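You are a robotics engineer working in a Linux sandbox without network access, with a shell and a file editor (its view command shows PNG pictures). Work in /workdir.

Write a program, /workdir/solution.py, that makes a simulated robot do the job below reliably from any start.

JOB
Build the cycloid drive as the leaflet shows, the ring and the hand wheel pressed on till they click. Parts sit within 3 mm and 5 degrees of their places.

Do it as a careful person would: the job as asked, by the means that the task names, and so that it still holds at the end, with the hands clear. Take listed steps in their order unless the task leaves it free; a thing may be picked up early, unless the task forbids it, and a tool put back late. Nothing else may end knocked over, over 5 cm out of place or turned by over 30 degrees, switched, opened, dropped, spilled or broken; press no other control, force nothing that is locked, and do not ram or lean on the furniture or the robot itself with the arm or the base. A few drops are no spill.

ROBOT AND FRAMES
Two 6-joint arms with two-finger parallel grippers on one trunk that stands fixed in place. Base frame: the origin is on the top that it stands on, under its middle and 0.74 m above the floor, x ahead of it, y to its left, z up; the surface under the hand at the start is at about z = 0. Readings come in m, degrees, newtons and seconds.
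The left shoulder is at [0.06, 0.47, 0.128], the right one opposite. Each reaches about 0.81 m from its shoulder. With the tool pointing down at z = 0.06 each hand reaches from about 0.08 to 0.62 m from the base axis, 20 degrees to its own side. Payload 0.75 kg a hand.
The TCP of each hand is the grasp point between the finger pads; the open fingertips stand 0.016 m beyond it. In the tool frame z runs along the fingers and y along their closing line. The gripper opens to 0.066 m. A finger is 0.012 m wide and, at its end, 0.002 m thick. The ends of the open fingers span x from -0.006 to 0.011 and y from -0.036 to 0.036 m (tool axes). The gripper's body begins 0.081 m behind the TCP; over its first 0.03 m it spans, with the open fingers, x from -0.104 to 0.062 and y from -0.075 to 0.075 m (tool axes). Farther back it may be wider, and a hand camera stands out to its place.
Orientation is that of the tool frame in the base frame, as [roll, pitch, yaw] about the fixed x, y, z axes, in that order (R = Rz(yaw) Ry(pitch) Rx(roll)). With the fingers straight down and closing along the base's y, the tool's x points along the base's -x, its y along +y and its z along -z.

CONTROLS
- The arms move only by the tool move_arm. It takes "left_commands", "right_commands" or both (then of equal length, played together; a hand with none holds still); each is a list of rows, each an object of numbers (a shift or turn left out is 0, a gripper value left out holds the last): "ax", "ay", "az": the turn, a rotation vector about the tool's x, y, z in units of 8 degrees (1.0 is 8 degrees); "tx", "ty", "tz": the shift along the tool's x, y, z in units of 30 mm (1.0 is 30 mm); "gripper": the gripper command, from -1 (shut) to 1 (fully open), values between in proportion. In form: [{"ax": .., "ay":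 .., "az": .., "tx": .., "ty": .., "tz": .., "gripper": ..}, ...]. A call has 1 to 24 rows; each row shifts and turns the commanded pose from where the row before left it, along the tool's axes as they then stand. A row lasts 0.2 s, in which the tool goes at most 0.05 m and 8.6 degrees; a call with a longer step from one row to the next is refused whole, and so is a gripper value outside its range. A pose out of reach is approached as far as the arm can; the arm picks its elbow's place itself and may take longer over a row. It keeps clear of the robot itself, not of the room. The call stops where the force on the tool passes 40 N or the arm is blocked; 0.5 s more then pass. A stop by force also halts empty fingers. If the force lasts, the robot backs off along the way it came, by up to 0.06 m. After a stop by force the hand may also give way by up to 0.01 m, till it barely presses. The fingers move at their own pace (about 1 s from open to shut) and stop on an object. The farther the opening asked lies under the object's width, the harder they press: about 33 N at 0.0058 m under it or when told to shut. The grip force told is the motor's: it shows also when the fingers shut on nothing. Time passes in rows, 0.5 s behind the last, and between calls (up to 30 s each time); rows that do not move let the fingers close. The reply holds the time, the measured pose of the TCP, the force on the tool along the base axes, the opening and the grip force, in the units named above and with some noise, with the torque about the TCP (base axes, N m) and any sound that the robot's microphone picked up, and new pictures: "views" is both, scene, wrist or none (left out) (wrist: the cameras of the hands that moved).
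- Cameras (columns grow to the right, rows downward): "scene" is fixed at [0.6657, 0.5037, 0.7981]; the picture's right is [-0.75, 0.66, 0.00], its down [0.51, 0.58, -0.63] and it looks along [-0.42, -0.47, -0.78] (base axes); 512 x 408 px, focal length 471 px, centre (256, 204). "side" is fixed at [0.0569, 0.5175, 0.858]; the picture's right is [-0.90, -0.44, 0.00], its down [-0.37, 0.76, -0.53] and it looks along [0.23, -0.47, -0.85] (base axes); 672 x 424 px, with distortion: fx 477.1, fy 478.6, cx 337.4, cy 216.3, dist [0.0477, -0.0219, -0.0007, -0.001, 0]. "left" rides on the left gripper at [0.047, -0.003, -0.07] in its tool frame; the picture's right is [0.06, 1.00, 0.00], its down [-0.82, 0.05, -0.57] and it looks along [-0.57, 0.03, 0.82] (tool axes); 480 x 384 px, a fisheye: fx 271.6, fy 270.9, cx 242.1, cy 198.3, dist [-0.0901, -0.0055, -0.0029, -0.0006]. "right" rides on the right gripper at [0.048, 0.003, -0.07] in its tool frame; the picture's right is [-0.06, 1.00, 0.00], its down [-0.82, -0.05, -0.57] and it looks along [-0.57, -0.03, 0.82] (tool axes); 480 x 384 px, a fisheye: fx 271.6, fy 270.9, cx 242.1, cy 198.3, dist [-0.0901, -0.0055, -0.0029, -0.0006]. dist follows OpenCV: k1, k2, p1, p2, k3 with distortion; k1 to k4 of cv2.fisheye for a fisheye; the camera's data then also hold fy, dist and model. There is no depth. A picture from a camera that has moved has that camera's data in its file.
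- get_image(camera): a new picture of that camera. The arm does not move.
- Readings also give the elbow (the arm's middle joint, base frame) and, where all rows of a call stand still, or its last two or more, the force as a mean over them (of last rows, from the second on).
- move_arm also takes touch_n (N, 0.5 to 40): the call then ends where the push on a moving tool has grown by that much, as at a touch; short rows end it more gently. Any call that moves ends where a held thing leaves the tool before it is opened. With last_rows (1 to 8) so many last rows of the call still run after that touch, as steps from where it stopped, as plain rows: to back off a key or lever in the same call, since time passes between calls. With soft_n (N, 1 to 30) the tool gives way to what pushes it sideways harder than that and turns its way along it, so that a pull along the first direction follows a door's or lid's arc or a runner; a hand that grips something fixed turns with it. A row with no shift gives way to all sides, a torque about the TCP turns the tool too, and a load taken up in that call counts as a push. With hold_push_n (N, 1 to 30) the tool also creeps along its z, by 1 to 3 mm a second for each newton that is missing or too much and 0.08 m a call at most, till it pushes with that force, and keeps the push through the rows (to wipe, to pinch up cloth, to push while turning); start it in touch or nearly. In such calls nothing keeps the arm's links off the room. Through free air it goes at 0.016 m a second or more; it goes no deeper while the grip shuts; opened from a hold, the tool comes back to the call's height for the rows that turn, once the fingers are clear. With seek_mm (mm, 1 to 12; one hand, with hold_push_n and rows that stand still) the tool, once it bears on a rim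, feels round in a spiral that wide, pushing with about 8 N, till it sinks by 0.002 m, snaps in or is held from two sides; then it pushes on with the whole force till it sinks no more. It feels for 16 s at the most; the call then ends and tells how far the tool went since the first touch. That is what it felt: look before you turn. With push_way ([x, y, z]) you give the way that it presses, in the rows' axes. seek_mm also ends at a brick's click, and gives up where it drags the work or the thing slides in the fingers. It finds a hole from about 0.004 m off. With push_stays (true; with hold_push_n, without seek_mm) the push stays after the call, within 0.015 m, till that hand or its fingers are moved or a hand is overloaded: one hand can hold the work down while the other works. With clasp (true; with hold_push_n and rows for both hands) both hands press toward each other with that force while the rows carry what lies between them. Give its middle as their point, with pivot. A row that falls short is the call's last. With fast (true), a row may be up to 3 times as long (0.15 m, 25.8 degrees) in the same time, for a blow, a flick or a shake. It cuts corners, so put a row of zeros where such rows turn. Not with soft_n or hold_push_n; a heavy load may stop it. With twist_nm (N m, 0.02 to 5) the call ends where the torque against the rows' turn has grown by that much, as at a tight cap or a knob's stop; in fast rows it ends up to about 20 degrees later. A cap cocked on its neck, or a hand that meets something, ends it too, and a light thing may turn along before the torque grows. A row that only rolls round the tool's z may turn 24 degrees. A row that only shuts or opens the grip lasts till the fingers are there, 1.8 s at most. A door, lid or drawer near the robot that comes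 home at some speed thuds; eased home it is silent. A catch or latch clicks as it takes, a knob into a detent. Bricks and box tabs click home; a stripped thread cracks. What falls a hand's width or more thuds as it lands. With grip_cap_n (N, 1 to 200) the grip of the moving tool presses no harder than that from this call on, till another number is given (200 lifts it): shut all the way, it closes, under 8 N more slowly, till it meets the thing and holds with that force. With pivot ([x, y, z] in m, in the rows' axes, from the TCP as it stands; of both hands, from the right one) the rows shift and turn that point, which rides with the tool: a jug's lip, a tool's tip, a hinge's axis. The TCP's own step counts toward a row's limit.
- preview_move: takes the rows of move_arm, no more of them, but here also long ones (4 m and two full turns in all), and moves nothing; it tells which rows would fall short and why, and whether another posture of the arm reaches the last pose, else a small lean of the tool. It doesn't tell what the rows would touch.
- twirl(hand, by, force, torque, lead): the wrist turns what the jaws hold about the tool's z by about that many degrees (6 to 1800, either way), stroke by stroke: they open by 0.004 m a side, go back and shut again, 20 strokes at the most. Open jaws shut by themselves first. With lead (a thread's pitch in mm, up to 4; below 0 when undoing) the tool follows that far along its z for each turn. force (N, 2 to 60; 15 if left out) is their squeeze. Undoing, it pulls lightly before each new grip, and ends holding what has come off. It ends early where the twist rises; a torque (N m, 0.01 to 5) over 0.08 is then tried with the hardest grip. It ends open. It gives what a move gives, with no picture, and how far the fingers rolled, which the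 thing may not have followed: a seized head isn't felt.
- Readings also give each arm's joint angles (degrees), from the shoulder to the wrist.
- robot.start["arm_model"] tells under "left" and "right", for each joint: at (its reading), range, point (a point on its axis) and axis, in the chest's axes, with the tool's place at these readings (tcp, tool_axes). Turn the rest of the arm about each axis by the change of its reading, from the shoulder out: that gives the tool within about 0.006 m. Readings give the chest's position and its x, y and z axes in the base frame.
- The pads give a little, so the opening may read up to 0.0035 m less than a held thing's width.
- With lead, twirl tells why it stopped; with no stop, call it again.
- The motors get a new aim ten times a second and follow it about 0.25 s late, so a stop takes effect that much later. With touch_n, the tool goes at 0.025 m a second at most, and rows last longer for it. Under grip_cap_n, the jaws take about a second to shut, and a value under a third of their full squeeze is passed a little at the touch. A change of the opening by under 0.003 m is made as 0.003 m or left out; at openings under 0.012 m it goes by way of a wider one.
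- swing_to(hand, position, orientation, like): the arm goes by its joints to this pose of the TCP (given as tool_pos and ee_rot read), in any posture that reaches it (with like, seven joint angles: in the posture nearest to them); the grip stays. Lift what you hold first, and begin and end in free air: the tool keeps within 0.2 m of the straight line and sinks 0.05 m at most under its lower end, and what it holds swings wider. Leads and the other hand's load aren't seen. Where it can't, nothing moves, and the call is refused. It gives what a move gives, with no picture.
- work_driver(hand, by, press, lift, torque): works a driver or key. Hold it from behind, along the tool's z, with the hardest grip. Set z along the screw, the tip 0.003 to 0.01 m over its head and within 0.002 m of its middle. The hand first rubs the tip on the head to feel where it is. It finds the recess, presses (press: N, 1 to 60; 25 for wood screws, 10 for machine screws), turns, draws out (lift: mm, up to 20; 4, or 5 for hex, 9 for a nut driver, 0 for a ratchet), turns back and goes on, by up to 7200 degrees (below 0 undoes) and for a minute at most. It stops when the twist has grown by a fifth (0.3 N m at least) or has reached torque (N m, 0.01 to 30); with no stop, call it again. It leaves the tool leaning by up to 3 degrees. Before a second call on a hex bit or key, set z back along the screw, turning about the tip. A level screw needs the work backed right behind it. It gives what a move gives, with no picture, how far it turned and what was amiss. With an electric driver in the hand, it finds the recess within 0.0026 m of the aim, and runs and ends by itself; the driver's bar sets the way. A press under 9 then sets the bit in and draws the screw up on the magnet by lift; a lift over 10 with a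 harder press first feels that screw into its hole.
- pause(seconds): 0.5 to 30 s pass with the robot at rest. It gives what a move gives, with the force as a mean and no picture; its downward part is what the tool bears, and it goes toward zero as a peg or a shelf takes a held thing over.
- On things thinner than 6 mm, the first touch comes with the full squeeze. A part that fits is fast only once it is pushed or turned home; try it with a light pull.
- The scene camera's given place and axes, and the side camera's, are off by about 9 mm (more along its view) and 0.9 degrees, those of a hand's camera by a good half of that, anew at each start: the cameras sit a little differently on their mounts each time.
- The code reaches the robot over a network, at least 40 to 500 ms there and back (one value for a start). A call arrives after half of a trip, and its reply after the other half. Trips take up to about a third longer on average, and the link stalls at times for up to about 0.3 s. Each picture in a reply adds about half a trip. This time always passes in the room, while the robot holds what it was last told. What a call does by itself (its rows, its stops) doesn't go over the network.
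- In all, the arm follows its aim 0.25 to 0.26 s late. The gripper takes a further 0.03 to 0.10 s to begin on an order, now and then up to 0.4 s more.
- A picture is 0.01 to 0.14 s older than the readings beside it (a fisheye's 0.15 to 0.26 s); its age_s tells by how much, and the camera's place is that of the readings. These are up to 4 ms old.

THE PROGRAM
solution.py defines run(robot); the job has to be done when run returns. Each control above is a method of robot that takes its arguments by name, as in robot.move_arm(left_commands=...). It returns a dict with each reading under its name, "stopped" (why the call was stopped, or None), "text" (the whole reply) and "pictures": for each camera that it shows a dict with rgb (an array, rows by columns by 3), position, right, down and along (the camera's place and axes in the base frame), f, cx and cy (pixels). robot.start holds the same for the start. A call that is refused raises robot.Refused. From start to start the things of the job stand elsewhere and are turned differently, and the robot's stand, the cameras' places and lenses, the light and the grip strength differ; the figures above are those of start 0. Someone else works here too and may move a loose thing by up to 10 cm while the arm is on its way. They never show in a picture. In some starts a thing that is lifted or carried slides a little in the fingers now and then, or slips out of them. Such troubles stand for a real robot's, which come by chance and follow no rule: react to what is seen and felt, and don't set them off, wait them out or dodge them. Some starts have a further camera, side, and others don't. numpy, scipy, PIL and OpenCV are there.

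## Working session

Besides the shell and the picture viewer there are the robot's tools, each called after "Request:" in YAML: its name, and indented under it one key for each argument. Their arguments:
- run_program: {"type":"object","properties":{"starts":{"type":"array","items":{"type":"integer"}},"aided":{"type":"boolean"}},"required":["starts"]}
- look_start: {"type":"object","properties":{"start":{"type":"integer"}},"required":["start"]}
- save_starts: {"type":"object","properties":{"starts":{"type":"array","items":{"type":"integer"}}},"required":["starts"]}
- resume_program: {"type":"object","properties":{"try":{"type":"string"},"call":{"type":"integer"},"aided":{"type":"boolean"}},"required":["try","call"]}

Start 0 reads:
time_s: 0.0
left_tool_pos: [0.4177, 0.3079, 0.2341]
left_ee_rot: [179.7, -0.5, -180.0]
left_force: [0.6, 0.9, 0.7]
left_wrist_torque: [0.02, 0.0, 0.04]
left_finger_gap: 0.066
left_finger_force: 0.1
left_joint angles: [24.4, 6.9, 0.0, 80.2, -0.1, 93.6, 24.3]
left_elbow: [0.147, 0.4309, 0.4191]
right_tool_pos: [0.3383, -0.105, 0.2111]
right_ee_rot: [-179.4, -0.4, 180.0]
right_force: [-0.2, -0.7, 0.3]
right_wrist_torque: [-0.02, 0.02, -0.02]
right_finger_gap: 0.066
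right_finger_force: 0.1
right_joint angles: [52.7, 20.9, 0.0, 64.5, 0.0, 95.4, 52.6]
right_elbow: [0.1589, -0.3409, 0.387]
chest position: [0.0001, 0.0002, 0.1282]
chest axes: [[1.0, -0.0002, 0.0], [0.0002, 1.0, 0.0], [0.0, 0.0, 1.0]]
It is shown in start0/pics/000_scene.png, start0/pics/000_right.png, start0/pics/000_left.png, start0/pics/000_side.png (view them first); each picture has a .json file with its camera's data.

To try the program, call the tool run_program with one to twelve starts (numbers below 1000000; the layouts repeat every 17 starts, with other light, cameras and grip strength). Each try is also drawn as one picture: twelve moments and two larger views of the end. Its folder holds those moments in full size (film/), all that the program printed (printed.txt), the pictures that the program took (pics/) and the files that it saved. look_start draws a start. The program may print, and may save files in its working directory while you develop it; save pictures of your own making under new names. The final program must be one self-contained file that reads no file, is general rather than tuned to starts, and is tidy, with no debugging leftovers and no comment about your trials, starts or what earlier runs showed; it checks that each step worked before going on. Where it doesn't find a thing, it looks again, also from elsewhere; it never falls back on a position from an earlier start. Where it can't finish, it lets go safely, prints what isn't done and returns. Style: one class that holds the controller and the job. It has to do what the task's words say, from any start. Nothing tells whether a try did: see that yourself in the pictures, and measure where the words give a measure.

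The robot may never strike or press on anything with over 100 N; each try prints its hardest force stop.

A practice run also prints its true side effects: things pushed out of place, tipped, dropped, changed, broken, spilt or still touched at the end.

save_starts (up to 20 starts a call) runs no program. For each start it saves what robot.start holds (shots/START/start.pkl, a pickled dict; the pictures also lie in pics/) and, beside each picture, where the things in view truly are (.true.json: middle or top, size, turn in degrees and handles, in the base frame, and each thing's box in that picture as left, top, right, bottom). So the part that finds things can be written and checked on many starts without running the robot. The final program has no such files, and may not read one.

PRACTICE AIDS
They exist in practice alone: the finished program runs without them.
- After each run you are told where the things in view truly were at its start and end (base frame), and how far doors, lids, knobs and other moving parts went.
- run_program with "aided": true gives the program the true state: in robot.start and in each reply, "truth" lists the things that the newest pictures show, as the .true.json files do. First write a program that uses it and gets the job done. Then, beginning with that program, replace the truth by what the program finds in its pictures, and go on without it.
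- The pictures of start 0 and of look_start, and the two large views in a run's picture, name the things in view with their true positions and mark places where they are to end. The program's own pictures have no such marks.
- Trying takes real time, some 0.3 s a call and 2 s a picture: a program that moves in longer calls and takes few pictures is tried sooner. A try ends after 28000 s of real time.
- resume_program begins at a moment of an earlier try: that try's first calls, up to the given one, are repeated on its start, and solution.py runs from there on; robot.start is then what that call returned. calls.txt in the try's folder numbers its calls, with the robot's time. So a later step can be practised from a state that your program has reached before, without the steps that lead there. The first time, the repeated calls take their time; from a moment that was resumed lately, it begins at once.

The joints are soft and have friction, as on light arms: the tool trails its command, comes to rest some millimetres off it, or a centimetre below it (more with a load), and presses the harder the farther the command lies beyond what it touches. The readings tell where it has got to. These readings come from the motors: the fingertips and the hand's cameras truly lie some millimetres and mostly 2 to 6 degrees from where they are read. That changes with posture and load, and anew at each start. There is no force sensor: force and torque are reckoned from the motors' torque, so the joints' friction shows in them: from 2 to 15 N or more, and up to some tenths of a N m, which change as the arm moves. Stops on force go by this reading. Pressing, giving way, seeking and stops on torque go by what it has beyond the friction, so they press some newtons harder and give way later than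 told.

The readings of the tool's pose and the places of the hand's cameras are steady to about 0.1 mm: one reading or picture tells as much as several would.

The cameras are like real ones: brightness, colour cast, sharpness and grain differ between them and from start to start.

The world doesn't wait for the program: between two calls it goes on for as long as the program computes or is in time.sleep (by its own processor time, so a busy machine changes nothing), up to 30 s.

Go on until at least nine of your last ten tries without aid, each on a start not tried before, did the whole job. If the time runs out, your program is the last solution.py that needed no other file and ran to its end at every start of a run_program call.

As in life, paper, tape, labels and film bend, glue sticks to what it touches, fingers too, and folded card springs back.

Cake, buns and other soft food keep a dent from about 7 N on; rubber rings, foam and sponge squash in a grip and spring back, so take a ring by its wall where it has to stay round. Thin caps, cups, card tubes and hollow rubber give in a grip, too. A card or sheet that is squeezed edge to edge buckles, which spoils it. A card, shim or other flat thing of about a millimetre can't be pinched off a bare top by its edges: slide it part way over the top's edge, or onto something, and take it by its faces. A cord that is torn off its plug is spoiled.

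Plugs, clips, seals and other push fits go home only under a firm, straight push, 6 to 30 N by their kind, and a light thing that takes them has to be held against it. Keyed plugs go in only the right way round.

```bash
cd /workdir; ls -laR . | head -50; cat start0/pics/*.json; nproc; free -g; python3 -c "import cv2, numpy, scipy; print(cv2.__version__, numpy.__version__, scipy.__version__)"
```

```text
.:
total 16
drwxr-xr-x  4 agent agent 4096 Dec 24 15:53 .
drwxr-xr-x 22 root  root  4096 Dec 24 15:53 ..
drwxr-xr-x  2 agent agent 4096 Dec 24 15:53 pics
drwxr-xr-x  3 agent agent 4096 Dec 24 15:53 start0

./pics:
total 8
drwxr-xr-x 2 agent agent 4096 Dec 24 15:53 .
drwxr-xr-x 4 agent agent 4096 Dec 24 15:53 ..

./start0:
total 12
drwxr-xr-x 3 agent agent 4096 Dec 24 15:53 .
drwxr-xr-x 4 agent agent 4096 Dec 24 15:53 ..
drwxr-xr-x 2 agent agent 4096 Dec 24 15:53 pics

./start0/pics:
total 1328
drwxr-xr-x 2 agent agent   4096 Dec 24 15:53 .
drwxr-xr-x 3 agent agent   4096 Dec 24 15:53 ..
-rw-r--r-- 1 agent agent    275 Jan  1  1970 000_left.json
-rw-r--r-- 1 agent agent 224262 Jan  1  1970 000_left.png
-rw-r--r-- 1 agent agent    280 Jan  1  1970 000_right.json
-rw-r--r-- 1 agent agent 268090 Jan  1  1970 000_right.png
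-rw-r--r-- 1 agent agent    197 Jan  1  1970 000_scene.json
-rw-r--r-- 1 agent agent 373027 Jan  1  1970 000_scene.png
-rw-r--r-- 1 agent agent    275 Jan  1  1970 000_side.json
-rw-r--r-- 1 agent agent 461147 Jan  1  1970 000_side.png
{"position": [0.3713, 0.3053, 0.3036], "right": [-0.061, 0.9981, 0.0056], "down": [0.8216, 0.047, 0.5681], "along": [0.5669, 0.0393, -0.8229], "f": 271.6, "cx": 242.1, "cy": 198.3, "fy": 270.9, "dist": [-0.0901, -0.0055, -0.0029, -0.0006], "model": "fisheye", "age_s": 0.227}{"position": [0.2917, -0.1014, 0.2813], "right": [0.0576, 0.9982, -0.0118], "down": [0.8205, -0.0406, 0.5701], "along": [0.5687, -0.0425, -0.8215], "f": 271.6, "cx": 242.1, "cy": 198.3, "fy": 270.9, "dist": [-0.0901, -0.0055, -0.0029, -0.0006], "model": "fisheye", "age_s": 0.224}{"position": [0.6657, 0.5037, 0.7981], "right": [-0.7492, 0.6623, 0.0], "down": [0.5139, 0.5813, -0.6308], "along": [-0.4178, -0.4726, -0.7759], "f": 470.6, "cx": 256.0, "cy": 204.0, "age_s": 0.07}{"position": [0.0569, 0.5175, 0.858], "right": [-0.8994, -0.4371, 0.0], "down": [-0.3715, 0.7645, -0.5268], "along": [0.2302, -0.4738, -0.85], "f": 477.1, "cx": 337.4, "cy": 216.3, "fy": 478.6, "dist": [0.0477, -0.0219, -0.0007, -0.001, 0], "model": "radial", "age_s": 0.082}2
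               total        used        free      shared  buff/cache   available
Mem:               3           0           3           0           0           3
Swap:              0           0           0
4.12.0 2.3.5 1.16.1
```

View /workdir/start0/pics/000_scene.png

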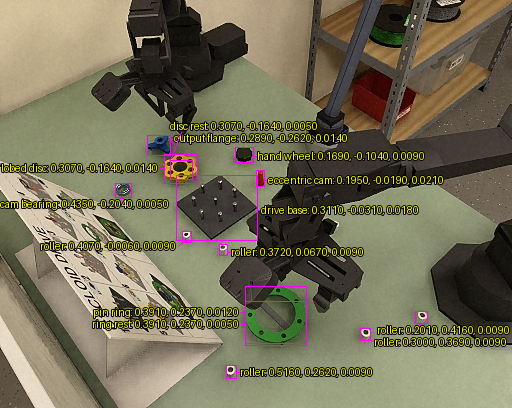

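View /workdir/start0/pics/000_right.png

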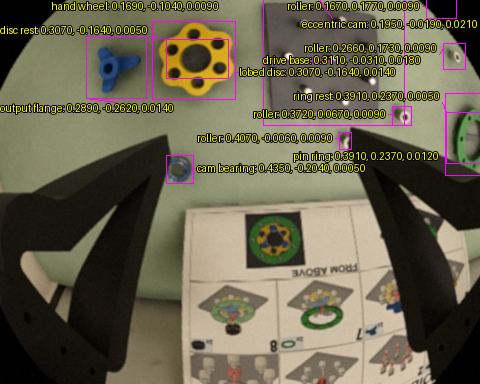

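View /workdir/start0/pics/000_left.png

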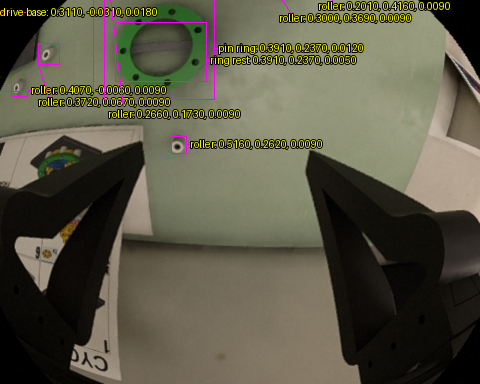

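View /workdir/start0/pics/000_side.png

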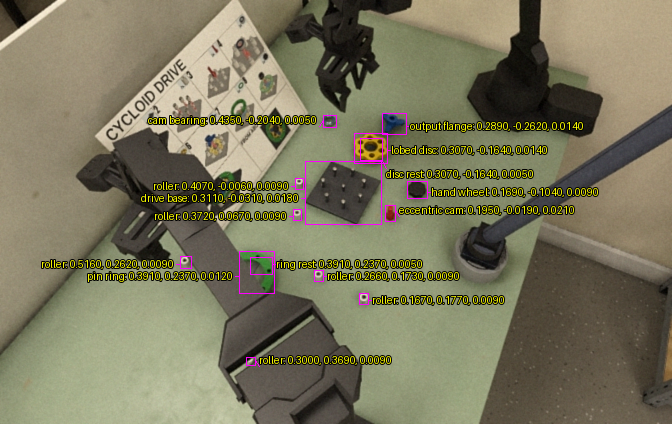

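Request:
save_starts:
  starts: [0,1,2,3,4,5,6,7,8,9,10,11,12,13,14,15,16]

```text
shots/0: start.pkl, pics/000_scene.true.json, pics/000_right.true.json, pics/000_left.true.json, pics/000_side.true.json
shots/1: start.pkl, pics/000_scene.true.json, pics/000_right.true.json, pics/000_left.true.json, pics/000_side.true.json
shots/2: start.pkl, pics/000_scene.true.json, pics/000_right.true.json, pics/000_left.true.json, pics/000_side.true.json
shots/3: start.pkl, pics/000_scene.true.json, pics/000_right.true.json, pics/000_left.true.json, pics/000_side.true.json
shots/4: start.pkl, pics/000_scene.true.json, pics/000_right.true.json, pics/000_left.true.json, pics/000_side.true.json
shots/5: start.pkl, pics/000_scene.true.json, pics/000_right.true.json, pics/000_left.true.json, pics/000_side.true.json
shots/6: start.pkl, pics/000_scene.true.json, pics/000_right.true.json, pics/000_left.true.json, pics/000_side.true.json
shots/7: start.pkl, pics/000_scene.true.json, pics/000_right.true.json, pics/000_left.true.json, pics/000_side.true.json
shots/8: start.pkl, pics/000_scene.true.json, pics/000_right.true.json, pics/000_left.true.json, pics/000_side.true.json
shots/9: start.pkl, pics/000_scene.true.json, pics/000_right.true.json, pics/000_left.true.json, pics/000_side.true.json
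shots/10: start.pkl, pics/000_scene.true.json, pics/000_right.true.json, pics/000_left.true.json, pics/000_side.true.json
shots/11: start.pkl, pics/000_scene.true.json, pics/000_right.true.json, pics/000_left.true.json, pics/000_side.true.json
shots/12: start.pkl, pics/000_scene.true.json, pics/000_right.true.json, pics/000_left.true.json, pics/000_side.true.json
shots/13: start.pkl, pics/000_scene.true.json, pics/000_right.true.json, pics/000_left.true.json, pics/000_side.true.json
shots/14: start.pkl, pics/000_scene.true.json, pics/000_right.true.json, pics/000_left.true.json, pics/000_side.true.json
shots/15: start.pkl, pics/000_scene.true.json, pics/000_right.true.json, pics/000_left.true.json, pics/000_side.true.json
shots/16: start.pkl, pics/000_scene.true.json, pics/000_right.true.json, pics/000_left.true.json, pics/000_side.true.json
```

Request:
look_start:
  start: 1

```text
time_s: 0.0
left_tool_pos: [0.2897, 0.3021, 0.3208]
left_ee_rot: [179.7, -0.3, 180.0]
left_force: [-0.3, -0.6, -0.4]
left_wrist_torque: [-0.05, 0.02, 0.01]
left_finger_gap: 0.066
left_finger_force: 0.0
left_joint angles: [36.2, -11.4, 0.0, 84.7, 0.0, 107.2, 36.1]
left_elbow: [0.0592, 0.471, 0.4339]
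right_tool_pos: [0.289, -0.0195, 0.2111]
right_ee_rot: [-179.3, -0.5, -179.9]
right_force: [0.4, 0.7, 0.0]
right_wrist_torque: [-0.03, 0.02, 0.0]
right_finger_gap: 0.066
right_finger_force: 0.0
right_joint angles: [63.0, 33.6, 0.0, 43.7, 0.2, 103.5, 62.9]
right_elbow: [0.1582, -0.2781, 0.345]
chest position: [-0.0001, -0.0002, 0.1279]
chest axes: [[1.0, -0.0002, 0.0], [0.0002, 1.0, 0.0], [0.0, 0.0, 1.0]]
pictures: runs/002_start1/pics/000_scene.png, runs/002_start1/pics/000_right.png, runs/002_start1/pics/000_left.png, runs/002_start1/pics/000_side.png
```

```bash
cd /workdir; ls -R shots/0; cat shots/0/pics/000_scene.true.json | python3 -m json.tool | tr -d ' \n' | sed 's/},{/},\n{/g'; echo; python3 -c "
import pickle
d=pickle.load(open('shots/0/start.pkl','rb'))
for k,v in d.items():
    if k=='pictures':
        for c,p in v.items(): print(c,{a:(b if a!='rgb' else b.shape) for a,b in p.items()})
    else: print(k,repr(v))
"
```

```text
shots/0:
pics
start.pkl

shots/0/pics:
000_left.json
000_left.png
000_left.true.json
000_right.json
000_right.png
000_right.true.json
000_scene.json
000_scene.png
000_scene.true.json
000_side.json
000_side.png
000_side.true.json
{"time_s":0.0,"things":[{"name":"drivebase","centre":[0.311,-0.031,0.018],"size":[0.124,0.124,0.036],"yaw":-90.0,"tilt":0,"foot_top_z":[0.0,0.036],"box":[176,175,257,240]},
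{"name":"roller","centre":[0.201,0.416,0.009],"size":[0.016,0.016,0.018],"yaw":-153.0,"tilt":0,"foot_top_z":[0.0,0.018],"box":[415,311,427,323]},
{"name":"roller","centre":[0.407,-0.006,0.009],"size":[0.016,0.016,0.018],"yaw":-19.0,"tilt":0,"foot_top_z":[0.0,0.018],"box":[182,231,191,242]},
{"name":"roller","centre":[0.372,0.067,0.009],"size":[0.016,0.016,0.018],"yaw":159.0,"tilt":0,"foot_top_z":[0.0,0.018],"box":[219,244,227,255]},
{"name":"roller","centre":[0.167,0.177,0.009],"size":[0.016,0.016,0.018],"yaw":124.0,"tilt":0,"foot_top_z":[0.0,0.018]},
{"name":"roller","centre":[0.516,0.262,0.009],"size":[0.016,0.016,0.018],"yaw":80.0,"tilt":0,"foot_top_z":[0.0,0.018],"box":[226,365,236,378]},
{"name":"roller","centre":[0.3,0.369,0.009],"size":[0.016,0.016,0.018],"yaw":10.0,"tilt":0,"foot_top_z":[0.0,0.018],"box":[360,328,370,340]},
{"name":"roller","centre":[0.266,0.173,0.009],"size":[0.016,0.016,0.018],"yaw":79.0,"tilt":0,"foot_top_z":[0.0,0.018]},
{"name":"eccentriccam","centre":[0.195,-0.019,0.021],"size":[0.019,0.019,0.042],"yaw":-109.0,"tilt":0,"foot_top_z":[0.0,0.042],"box":[256,170,264,186]},
{"name":"cambearing","centre":[0.435,-0.204,0.005],"size":[0.032,0.032,0.01],"yaw":92.0,"tilt":0,"foot_top_z":[0.0,0.01],"box":[115,183,131,197]},
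{"name":"lobeddisc","centre":[0.307,-0.164,0.014],"size":[0.073,0.08,0.01],"yaw":-91.0,"tilt":0,"foot_top_z":[0.009,0.019],"box":[164,154,197,183]},
{"name":"outputflange","centre":[0.289,-0.262,0.014],"size":[0.059,0.053,0.027],"yaw":-60.0,"tilt":0,"foot_top_z":[0.0,0.027],"box":[147,135,170,155]},
{"name":"pinring","centre":[0.391,0.237,0.012],"size":[0.108,0.108,0.006],"yaw":-89.0,"tilt":0,"foot_top_z":[0.009,0.015],"box":[245,286,306,343]},
{"name":"handwheel","centre":[0.169,-0.104,0.009],"size":[0.039,0.039,0.018],"yaw":-59.0,"tilt":0,"foot_top_z":[0.0,0.018],"box":[235,147,253,162]},
{"name":"discrest","centre":[0.307,-0.164,0.005],"size":[0.056,0.036,0.009],"yaw":-91.0,"tilt":0,"foot_top_z":[0.0,0.009],"box":[170,160,192,179]},
{"name":"ringrest","centre":[0.391,0.237,0.005],"size":[0.094,0.06,0.009],"yaw":-89.0,"tilt":0,"foot_top_z":[0.0,0.009],"box":[245,301,306,345]}]}
stopped None
text 'time_s: 0.0\nleft_tool_pos: [0.4177, 0.3079, 0.2341]\nleft_ee_rot: [179.7, -0.5, -180.0]\nleft_force: [0.6, 0.9, 0.7]\nleft_wrist_torque: [0.02, 0.0, 0.04]\nleft_finger_gap: 0.066\nleft_finger_force: 0.1\nleft_joint angles: [24.4, 6.9, 0.0, 80.2, -0.1, 93.6, 24.3]\nleft_elbow: [0.147, 0.4309, 0.4191]\nright_tool_pos: [0.3383, -0.105, 0.2111]\nright_ee_rot: [-179.4, -0.4, 180.0]\nright_force: [-0.2, -0.7, 0.3]\nright_wrist_torque: [-0.02, 0.02, -0.02]\nright_finger_gap: 0.066\nright_finger_force: 0.1\nright_joint angles: [52.7, 20.9, 0.0, 64.5, 0.0, 95.4, 52.6]\nright_elbow: [0.1589, -0.3409, 0.387]\nchest position: [0.0001, 0.0002, 0.1282]\nchest axes: [[1.0, -0.0002, 0.0], [0.0002, 1.0, 0.0], [0.0, 0.0, 1.0]]'
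time_s 0.0
left_tool_pos [0.4177, 0.3079, 0.2341]
left_ee_rot [179.7, -0.5, -180.0]
left_force [0.6, 0.9, 0.7]
left_wrist_torque [0.02, 0.0, 0.04]
left_finger_gap 0.066
left_finger_force 0.1
left_joint angles [24.4, 6.9, 0.0, 80.2, -0.1, 93.6, 24.3]
left_elbow [0.147, 0.4309, 0.4191]
right_tool_pos [0.3383, -0.105, 0.2111]
right_ee_rot [-179.4, -0.4, 180.0]
right_force [-0.2, -0.7, 0.3]
right_wrist_torque [-0.02, 0.02, -0.02]
right_finger_gap 0.066
right_finger_force 0.1
right_joint angles [52.7, 20.9, 0.0, 64.5, 0.0, 95.4, 52.6]
right_elbow [0.1589, -0.3409, 0.387]
chest position [0.0001, 0.0002, 0.1282]
chest axes [[1.0, -0.0002, 0.0], [0.0002, 1.0, 0.0], [0.0, 0.0, 1.0]]
scene {'position': array([0.6657, 0.5037, 0.7981]), 'right': array([-0.7492,  0.6623,  0.    ]), 'down': array([ 0.5139,  0.5813, -0.6308]), 'along': array([-0.4178, -0.4726, -0.7759]), 'f': 470.6, 'cx': 256.0, 'cy': 204.0, 'age_s': 0.07, 'rgb': (408, 512, 3)}
right {'position': array([ 0.2917, -0.1014,  0.2813]), 'right': array([ 0.0576,  0.9982, -0.0118]), 'down': array([ 0.8205, -0.0406,  0.5701]), 'along': array([ 0.5687, -0.0425, -0.8215]), 'f': 271.6, 'cx': 242.1, 'cy': 198.3, 'fy': 270.9, 'dist': array([-0.0901, -0.0055, -0.0029, -0.0006]), 'model': 'fisheye', 'age_s': 0.224, 'rgb': (384, 480, 3)}
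left {'position': array([0.3713, 0.3053, 0.3036]), 'right': array([-0.061 ,  0.9981,  0.0056]), 'down': array([0.8216, 0.047 , 0.5681]), 'along': array([ 0.5669,  0.0393, -0.8229]), 'f': 271.6, 'cx': 242.1, 'cy': 198.3, 'fy': 270.9, 'dist': array([-0.0901, -0.0055, -0.0029, -0.0006]), 'model': 'fisheye', 'age_s': 0.227, 'rgb': (384, 480, 3)}
side {'position': array([0.0569, 0.5175, 0.858 ]), 'right': array([-0.8994, -0.4371,  0.    ]), 'down': array([-0.3715,  0.7645, -0.5268]), 'along': array([ 0.2302, -0.4738, -0.85  ]), 'f': 477.1, 'cx': 337.4, 'cy': 216.3, 'fy': 478.6, 'dist': array([ 0.0477, -0.0219, -0.0007, -0.001 ,  0.    ]), 'model': 'radial', 'age_s': 0.082, 'rgb': (424, 672, 3)}
arm_model {'left': {'at': [24.39, 6.94, 0.0, 80.16, -0.06, 93.57, 24.31], 'range': [[-175.0, 175.0], [-104.0, 70.0], [0.0, 0.0], [2.0, 178.0], [-175.0, 175.0], [-105.0, 126.0], [-175.0, 175.0]], 'point': [[0.06, 0.47, -0.048], [0.06, 0.47, 0.0], [0.06, 0.47, 0.0], [0.1469, 0.4306, 0.2906], [0.3288, 0.3481, 0.3007], [0.4197, 0.3069, 0.3058], [0.4186, 0.3075, 0.2011]], 'axis': [[0.0, 0.0, -1.0], [0.413, 0.9107, 0.0], [0.0, 0.0, 0.0], [0.413, 0.9107, 0.0], [-0.9096, 0.4125, -0.0505], [0.4129, 0.9108, 0.0011], [0.0103, -0.0059, 0.9999]], 'slides': [False, False, False, False, False, False, False], 'tcp': [0.4177, 0.308, 0.1061], 'tool_axes': [[-1.0, 0.0006, 0.0095], [0.0006, 1.0, 0.0059], [-0.0095, 0.0059, -0.9999]]}, 'right': {'at': [52.7, 20.94, 0.0, 64.47, -0.01, 95.38, 52.64], 'range': [[-175.0, 175.0], [-104.0, 70.0], [0.0, 0.0], [2.0, 178.0], [-175.0, 175.0], [-105.0, 126.0], [-175.0, 175.0]], 'point': [[0.06, -0.47, -0.048], [0.06, -0.47, 0.0], [0.06, -0.47, 0.0], [0.1587, -0.3405, 0.2589], [0.2795, -0.1819, 0.2749], [0.3399, -0.1026, 0.2829], [0.339, -0.1038, 0.1782]], 'axis': [[0.0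, 0.0, 1.0], [-0.7955, 0.606, 0.0], [0.0, 0.0, 0.0], [-0.7955, 0.606, 0.0], [0.6041, 0.7929, 0.08], [-0.7954, 0.606, -0.0002], [-0.0082, -0.011, -0.9999]], 'slides': [False, False, False, False, False, False, False], 'tcp': [0.3383, -0.1048, 0.0832], 'tool_axes': [[-1.0, -0.0002, 0.0074], [-0.0003, 0.9999, -0.011], [-0.0074, -0.011, -0.9999]]}}
```

View /workdir/runs/002_start1/pics/000_scene.png

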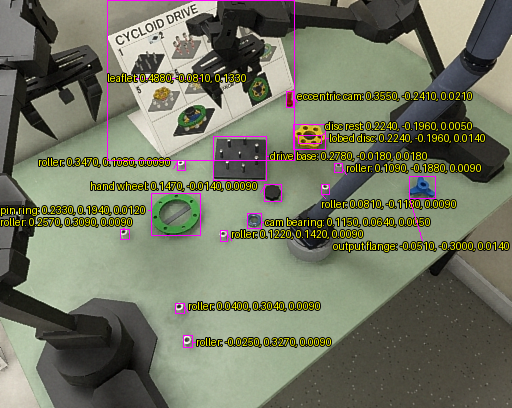

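View /workdir/runs/002_start1/pics/000_side.png

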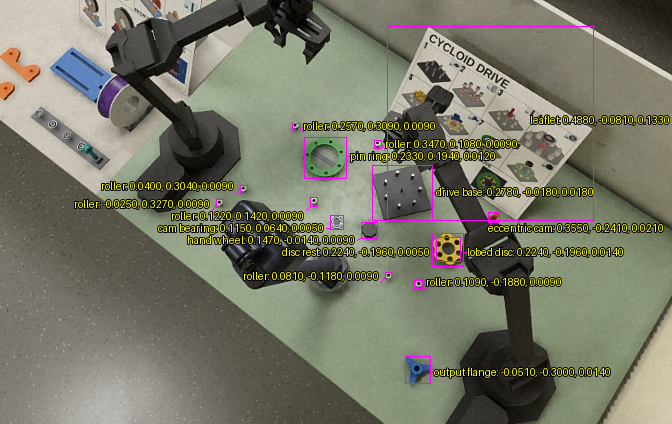

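```bash
cd /workdir; mkdir -p dev; cat > dev/survey.py <<'E'
import pickle, json, glob, numpy as np, cv2
for s in range(17):
    d=pickle.load(open(f'shots/{s}/start.pkl','rb'))
    things={}
    for f in glob.glob(f'shots/{s}/pics/*.true.json'):
        for t in json.load(open(f))['things']:
            things[(t['name'],tuple(t['centre']))]=t
    print('== start',s,{c:(np.round(p['position'],2).tolist(),p['rgb'].shape[:2],p['f']) for c,p in d['pictures'].items() if c in('scene','side')})
    print('  L',d['left_tool_pos'],d['left_ee_rot'],'R',d['right_tool_pos'],d['right_ee_rot'], d['chest position'], d['arm_model']['left']['point'][1])
    for k in sorted(things):
        t=things[k]; print('   ',t['name'],t['centre'],t['size'],t['yaw'],t['tilt'])
E
python3 dev/survey.py > dev/survey.txt; grep -A1 "==" dev/survey.txt | grep -v '^--'; sed -n 19,60p dev/survey.txt; grep -v -e == -e '  L ' dev/survey.txt | sed 's/\[[^]]*\]//; s/\].*/]/' | sort | uniq -c
```

```text
== start 0 {'scene': ([0.67, 0.5, 0.8], (408, 512), 470.6), 'side': ([0.06, 0.52, 0.86], (424, 672), 477.1)}
  L [0.4177, 0.3079, 0.2341] [179.7, -0.5, -180.0] R [0.3383, -0.105, 0.2111] [-179.4, -0.4, 180.0] [0.0001, 0.0002, 0.1282] [0.06, 0.47, 0.0]
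== start 1 {'scene': ([-0.33, 0.39, 0.84], (408, 512), 445.2), 'side': ([-0.22, -0.19, 1.35], (424, 672), 563.1)}
  L [0.2897, 0.3021, 0.3208] [179.7, -0.3, 180.0] R [0.289, -0.0195, 0.2111] [-179.3, -0.5, -179.9] [-0.0001, -0.0002, 0.1279] [0.06, 0.47, 0.0]
== start 2 {'scene': ([-0.37, 0.56, 0.62], (408, 512), 529.5), 'side': ([-0.1, -0.08, 1.07], (424, 672), 570.0)}
  L [0.3603, 0.2132, 0.2132] [179.5, -0.5, 180.0] R [0.2693, -0.1078, 0.2708] [-179.4, -0.4, 180.0] [0.0001, 0.0, 0.128] [0.06, 0.47, 0.0]
== start 3 {'scene': ([-0.31, -0.48, 0.65], (408, 512), 518.1), 'side': ([-0.09, 0.01, 0.99], (424, 672), 570.0)}
  L [0.3962, 0.2411, 0.2132] [179.6, -0.5, -180.0] R [0.3419, -0.0912, 0.2116] [-179.3, -0.5, 180.0] [0.0002, 0.0001, 0.1279] [0.06, 0.47, 0.0]
== start 4 {'scene': ([-0.31, 0.4, 0.79], (408, 512), 478.7), 'side': ([0.82, 0.21, 0.72], (424, 672), 500.0)}
  L [0.3264, 0.1394, 0.27] [179.5, -0.4, 179.9] R [0.3374, -0.1066, 0.2126] [-179.5, -0.5, -179.9] [-0.0, -0.0002, 0.1279] [0.06, 0.47, 0.0]
== start 5 {'scene': ([-0.16, 0.44, 0.85], (408, 512), 536.6), 'side': ([-0.09, -0.2, 0.96], (424, 672), 536.0)}
  L [0.339, 0.2457, 0.2721] [179.7, -0.5, 179.9] R [0.3475, -0.0692, 0.2118] [-179.4, -0.5, -179.9] [0.0, 0.0001, 0.1278] [0.06, 0.47, 0.0]
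== start 6 {'scene': ([0.41, 0.69, 0.63], (408, 512), 496.4), 'side': ([0.05, -0.13, 1.07], (424, 672), 552.1)}
  L [0.3154, 0.1629, 0.2756] [179.4, -0.4, 179.9] R [0.3392, -0.1009, 0.213] [-179.4, -0.4, -179.9] [0.0, 0.0001, 0.128] [0.06, 0.47, 0.0]
== start 7 {'scene': ([0.32, 0.84, 0.47], (408, 512), 535.7), 'side': ([0.05, -0.04, 1.03], (424, 672), 398.9)}
  L [0.2949, 0.1968, 0.3021] [179.6, -0.4, 179.9] R [0.3346, -0.1166, 0.2109] [-179.3, -0.5, 180.0] [0.0002, -0.0, 0.128] [0.06, 0.47, 0.0]
== start 8 {'scene': ([-0.19, 0.48, 0.82], (408, 512), 505.6), 'side': ([-0.05, -0.14, 0.97], (424, 672), 452.9)}
  L [0.3156, 0.2753, 0.335] [179.6, -0.4, 180.0] R [0.3534, -0.029, 0.2111] [-179.3, -0.4, -179.9] [-0.0001, -0.0001, 0.1282] [0.06, 0.47, 0.0]
== start 9 {'scene': ([0.83, 0.3, 0.68], (408, 512), 469.0), 'side': ([-0.06, -0.07, 1.0], (424, 672), 540.1)}
  L [0.3496, 0.057, 0.212] [179.4, -0.4, 179.9] R [0.3453, -0.2365, 0.2475] [-179.6, -0.3, -180.0] [-0.0, -0.0001, 0.1281] [0.06, 0.47, 0.0]
== start 10 {'scene': ([-0.05, 0.49, 0.84], (408, 512), 486.6), 'side': ([-0.29, -0.49, 1.12], (424, 672), 570.0)}
  L [0.4056, 0.2997, 0.2135] [179.7, -0.6, -180.0] R [0.353, -0.0255, 0.2107] [-179.3, -0.5, -179.9] [0.0001, 0.0, 0.128] [0.06, 0.47, 0.0]
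== start 11 {'scene': ([-0.04, 0.16, 0.97], (408, 512), 440.8), 'side': ([0.52, 0.19, 1.3], (424, 672), 570.0)}
  L [0.2997, 0.1896, 0.2997] [179.7, -0.3, 180.0] R [0.2695, -0.106, 0.2134] [-179.5, -0.3, 180.0] [0.0001, -0.0, 0.128] [0.06, 0.47, 0.0]
== start 12 {'scene': ([-0.17, 0.58, 0.76], (408, 512), 441.4), 'side': ([-0.32, 0.86, 1.49], (424, 672), 570.0)}
  L [0.3779, 0.1792, 0.2126] [179.5, -0.6, -180.0] R [0.3378, -0.1053, 0.2119] [-179.3, -0.5, -179.9] [0.0001, 0.0001, 0.128] [0.06, 0.47, 0.0]
== start 13 {'scene': ([-0.19, 0.54, 0.71], (408, 512), 494.5), 'side': ([0.11, 0.11, 1.0], (424, 672), 439.7)}
  L [0.4093, 0.2843, 0.2135] [179.7, -0.6, 180.0] R [0.3499, -0.0541, 0.2111] [-179.3, -0.5, -179.9] [0.0, 0.0, 0.128] [0.06, 0.47, 0.0]
== start 14 {'scene': ([-0.35, 0.56, 0.69], (408, 512), 493.4), 'side': ([-0.02, -0.19, 1.07], (424, 672), 570.0)}
  L [0.359, 0.2151, 0.2137] [179.6, -0.5, 179.9] R [0.2883, -0.0308, 0.2368] [-179.2, -0.4, -179.9] [-0.0001, -0.0, 0.1279] [0.06, 0.47, 0.0]
== start 15 {'scene': ([-0.41, 0.65, 0.4], (408, 512), 560.5), 'side': ([-0.09, 0.2, 1.04], (424, 672), 324.0)}
  L [0.3813, 0.1722, 0.213] [179.5, -0.4, 179.9] R [0.3087, -0.1734, 0.2398] [-179.5, -0.4, 180.0] [-0.0001, 0.0, 0.1281] [0.06, 0.47, 0.0]
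== start 16 {'scene': ([-0.36, 0.62, 0.55], (408, 512), 560.5), 'side': ([0.04, -0.07, 1.1], (424, 672), 501.3)}
  L [0.3032, 0.4117, 0.2417] [179.8, -0.3, 179.9] R [0.3959, -0.4701, 0.2046] [179.9, -0.5, 179.7] [-0.0001, 0.0, 0.1278] [0.06, 0.47, 0.0]
== start 1 {'scene': ([-0.33, 0.39, 0.84], (408, 512), 445.2), 'side': ([-0.22, -0.19, 1.35], (424, 672), 563.1)}
  L [0.2897, 0.3021, 0.3208] [179.7, -0.3, 180.0] R [0.289, -0.0195, 0.2111] [-179.3, -0.5, -179.9] [-0.0001, -0.0002, 0.1279] [0.06, 0.47, 0.0]
    cam bearing [0.115, 0.064, 0.005] [0.032, 0.032, 0.01] -158.0 0
    disc rest [0.224, -0.196, 0.005] [0.056, 0.036, 0.009] -108.0 0
    drive base [0.278, -0.018, 0.018] [0.124, 0.124, 0.036] 51.0 0
    eccentric cam [0.355, -0.241, 0.021] [0.019, 0.019, 0.042] 163.0 0
    hand wheel [0.147, -0.014, 0.009] [0.039, 0.039, 0.018] 117.0 0
    leaflet [0.488, -0.081, 0.133] [0.42, 0.193, 0.265] -90.0 0
    lobed disc [0.224, -0.196, 0.014] [0.073, 0.08, 0.01] -108.0 0
    output flange [-0.051, -0.3, 0.014] [0.059, 0.053, 0.027] 45.0 0
    pin ring [0.233, 0.194, 0.012] [0.108, 0.108, 0.006] -86.0 0
    roller [-0.025, 0.327, 0.009] [0.016, 0.016, 0.018] -63.0 0
    roller [0.04, 0.304, 0.009] [0.016, 0.016, 0.018] 176.0 0
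    roller [0.081, -0.118, 0.009] [0.016, 0.016, 0.018] -47.0 0
    roller [0.109, -0.188, 0.009] [0.016, 0.016, 0.018] 3.0 0
    roller [0.122, 0.142, 0.009] [0.016, 0.016, 0.018] -126.0 0
    roller [0.257, 0.309, 0.009] [0.016, 0.016, 0.018] -53.0 0
    roller [0.347, 0.108, 0.009] [0.016, 0.016, 0.018] -60.0 0
== start 2 {'scene': ([-0.37, 0.56, 0.62], (408, 512), 529.5), 'side': ([-0.1, -0.08, 1.07], (424, 672), 570.0)}
  L [0.3603, 0.2132, 0.2132] [179.5, -0.5, 180.0] R [0.2693, -0.1078, 0.2708] [-179.4, -0.4, 180.0] [0.0001, 0.0, 0.128] [0.06, 0.47, 0.0]
    cam bearing [0.341, -0.289, 0.005] [0.032, 0.032, 0.01] 69.0 0
    disc rest [0.359, -0.167, 0.005] [0.056, 0.036, 0.009] -59.0 0
    drive base [0.378, -0.01, 0.018] [0.124, 0.124, 0.036] -36.0 0
    eccentric cam [0.225, -0.021, 0.021] [0.019, 0.019, 0.042] -43.0 0
    hand wheel [0.428, -0.384, 0.009] [0.039, 0.039, 0.018] -154.0 0
    lobed disc [0.359, -0.167, 0.014] [0.073, 0.08, 0.01] -59.0 0
    output flange [0.244, -0.305, 0.014] [0.059, 0.053, 0.027] -85.0 0
    pin ring [0.338, 0.172, 0.012] [0.108, 0.108, 0.006] -71.0 0
    ring rest [0.338, 0.172, 0.005] [0.094, 0.06, 0.009] -71.0 0
    roller [0.103, 0.001, 0.009] [0.016, 0.016, 0.018] 142.0 0
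    roller [0.168, -0.119, 0.009] [0.016, 0.016, 0.018] -37.0 0
    roller [0.175, 0.131, 0.009] [0.016, 0.016, 0.018] 127.0 0
    roller [0.181, -0.079, 0.009] [0.016, 0.016, 0.018] -13.0 0
    roller [0.219, 0.2, 0.009] [0.016, 0.016, 0.018] 37.0 0
    roller [0.235, -0.103, 0.009] [0.016, 0.016, 0.018] -65.0 0
    roller [0.468, 0.301, 0.009] [0.016, 0.016, 0.018] 107.0 0
== start 3 {'scene': ([-0.31, -0.48, 0.65], (408, 512), 518.1), 'side': ([-0.09, 0.01, 0.99], (424, 672), 570.0)}
  L [0.3962, 0.2411, 0.2132] [179.6, -0.5, -180.0] R [0.3419, -0.0912, 0.2116] [-179.3, -0.5, 180.0] [0.0002, 0.0001, 0.1279] [0.06, 0.47, 0.0]
    cam bearing [0.155, 0.089, 0.005] [0.032, 0.032, 0.01] -89.0 0
    disc rest [0.325, -0.174, 0.005] [0.056, 0.036, 0.009] -93.0 0
    drive base [0.362, 0.028, 0.018] [0.124, 0.124, 0.036] 151.0 0
    eccentric cam [0.166, -0.315, 0.021] [0.019, 0.019, 0.042] 84.0 0
     17     cam bearing  [0.032, 0.032, 0.01]
     14     disc rest  [0.056, 0.036, 0.009]
     17     drive base  [0.124, 0.124, 0.036]
     17     eccentric cam  [0.019, 0.019, 0.042]
     17     hand wheel  [0.039, 0.039, 0.018]
      9     leaflet  [0.42, 0.193, 0.265]
     17     lobed disc  [0.073, 0.08, 0.01]
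     17     output flange  [0.059, 0.053, 0.027]
     17     pin ring  [0.108, 0.108, 0.006]
     11     ring rest  [0.094, 0.06, 0.009]
    119     roller  [0.016, 0.016, 0.018]
```

```bash
cd /workdir; cat > dev/mont.py <<'E'
import pickle, numpy as np, cv2
ims=[]
for s in range(17):
    d=pickle.load(open(f'shots/{s}/start.pkl','rb'))
    im=cv2.resize(d['pictures']['scene']['rgb'][...,::-1],(512,408))
    im=im.copy();cv2.putText(im,str(s),(5,25),0,1,(0,0,255),2)
    ims.append(im)
ims.append(np.zeros_like(ims[0]))
for k in range(2):
    g=ims[k*9:k*9+9]
    cv2.imwrite(f'dev/m{k}.png',np.vstack([np.hstack(g[i*3:i*3+3]) for i in range(3)]))
E
python3 dev/mont.py
```

```text
(no output)
```

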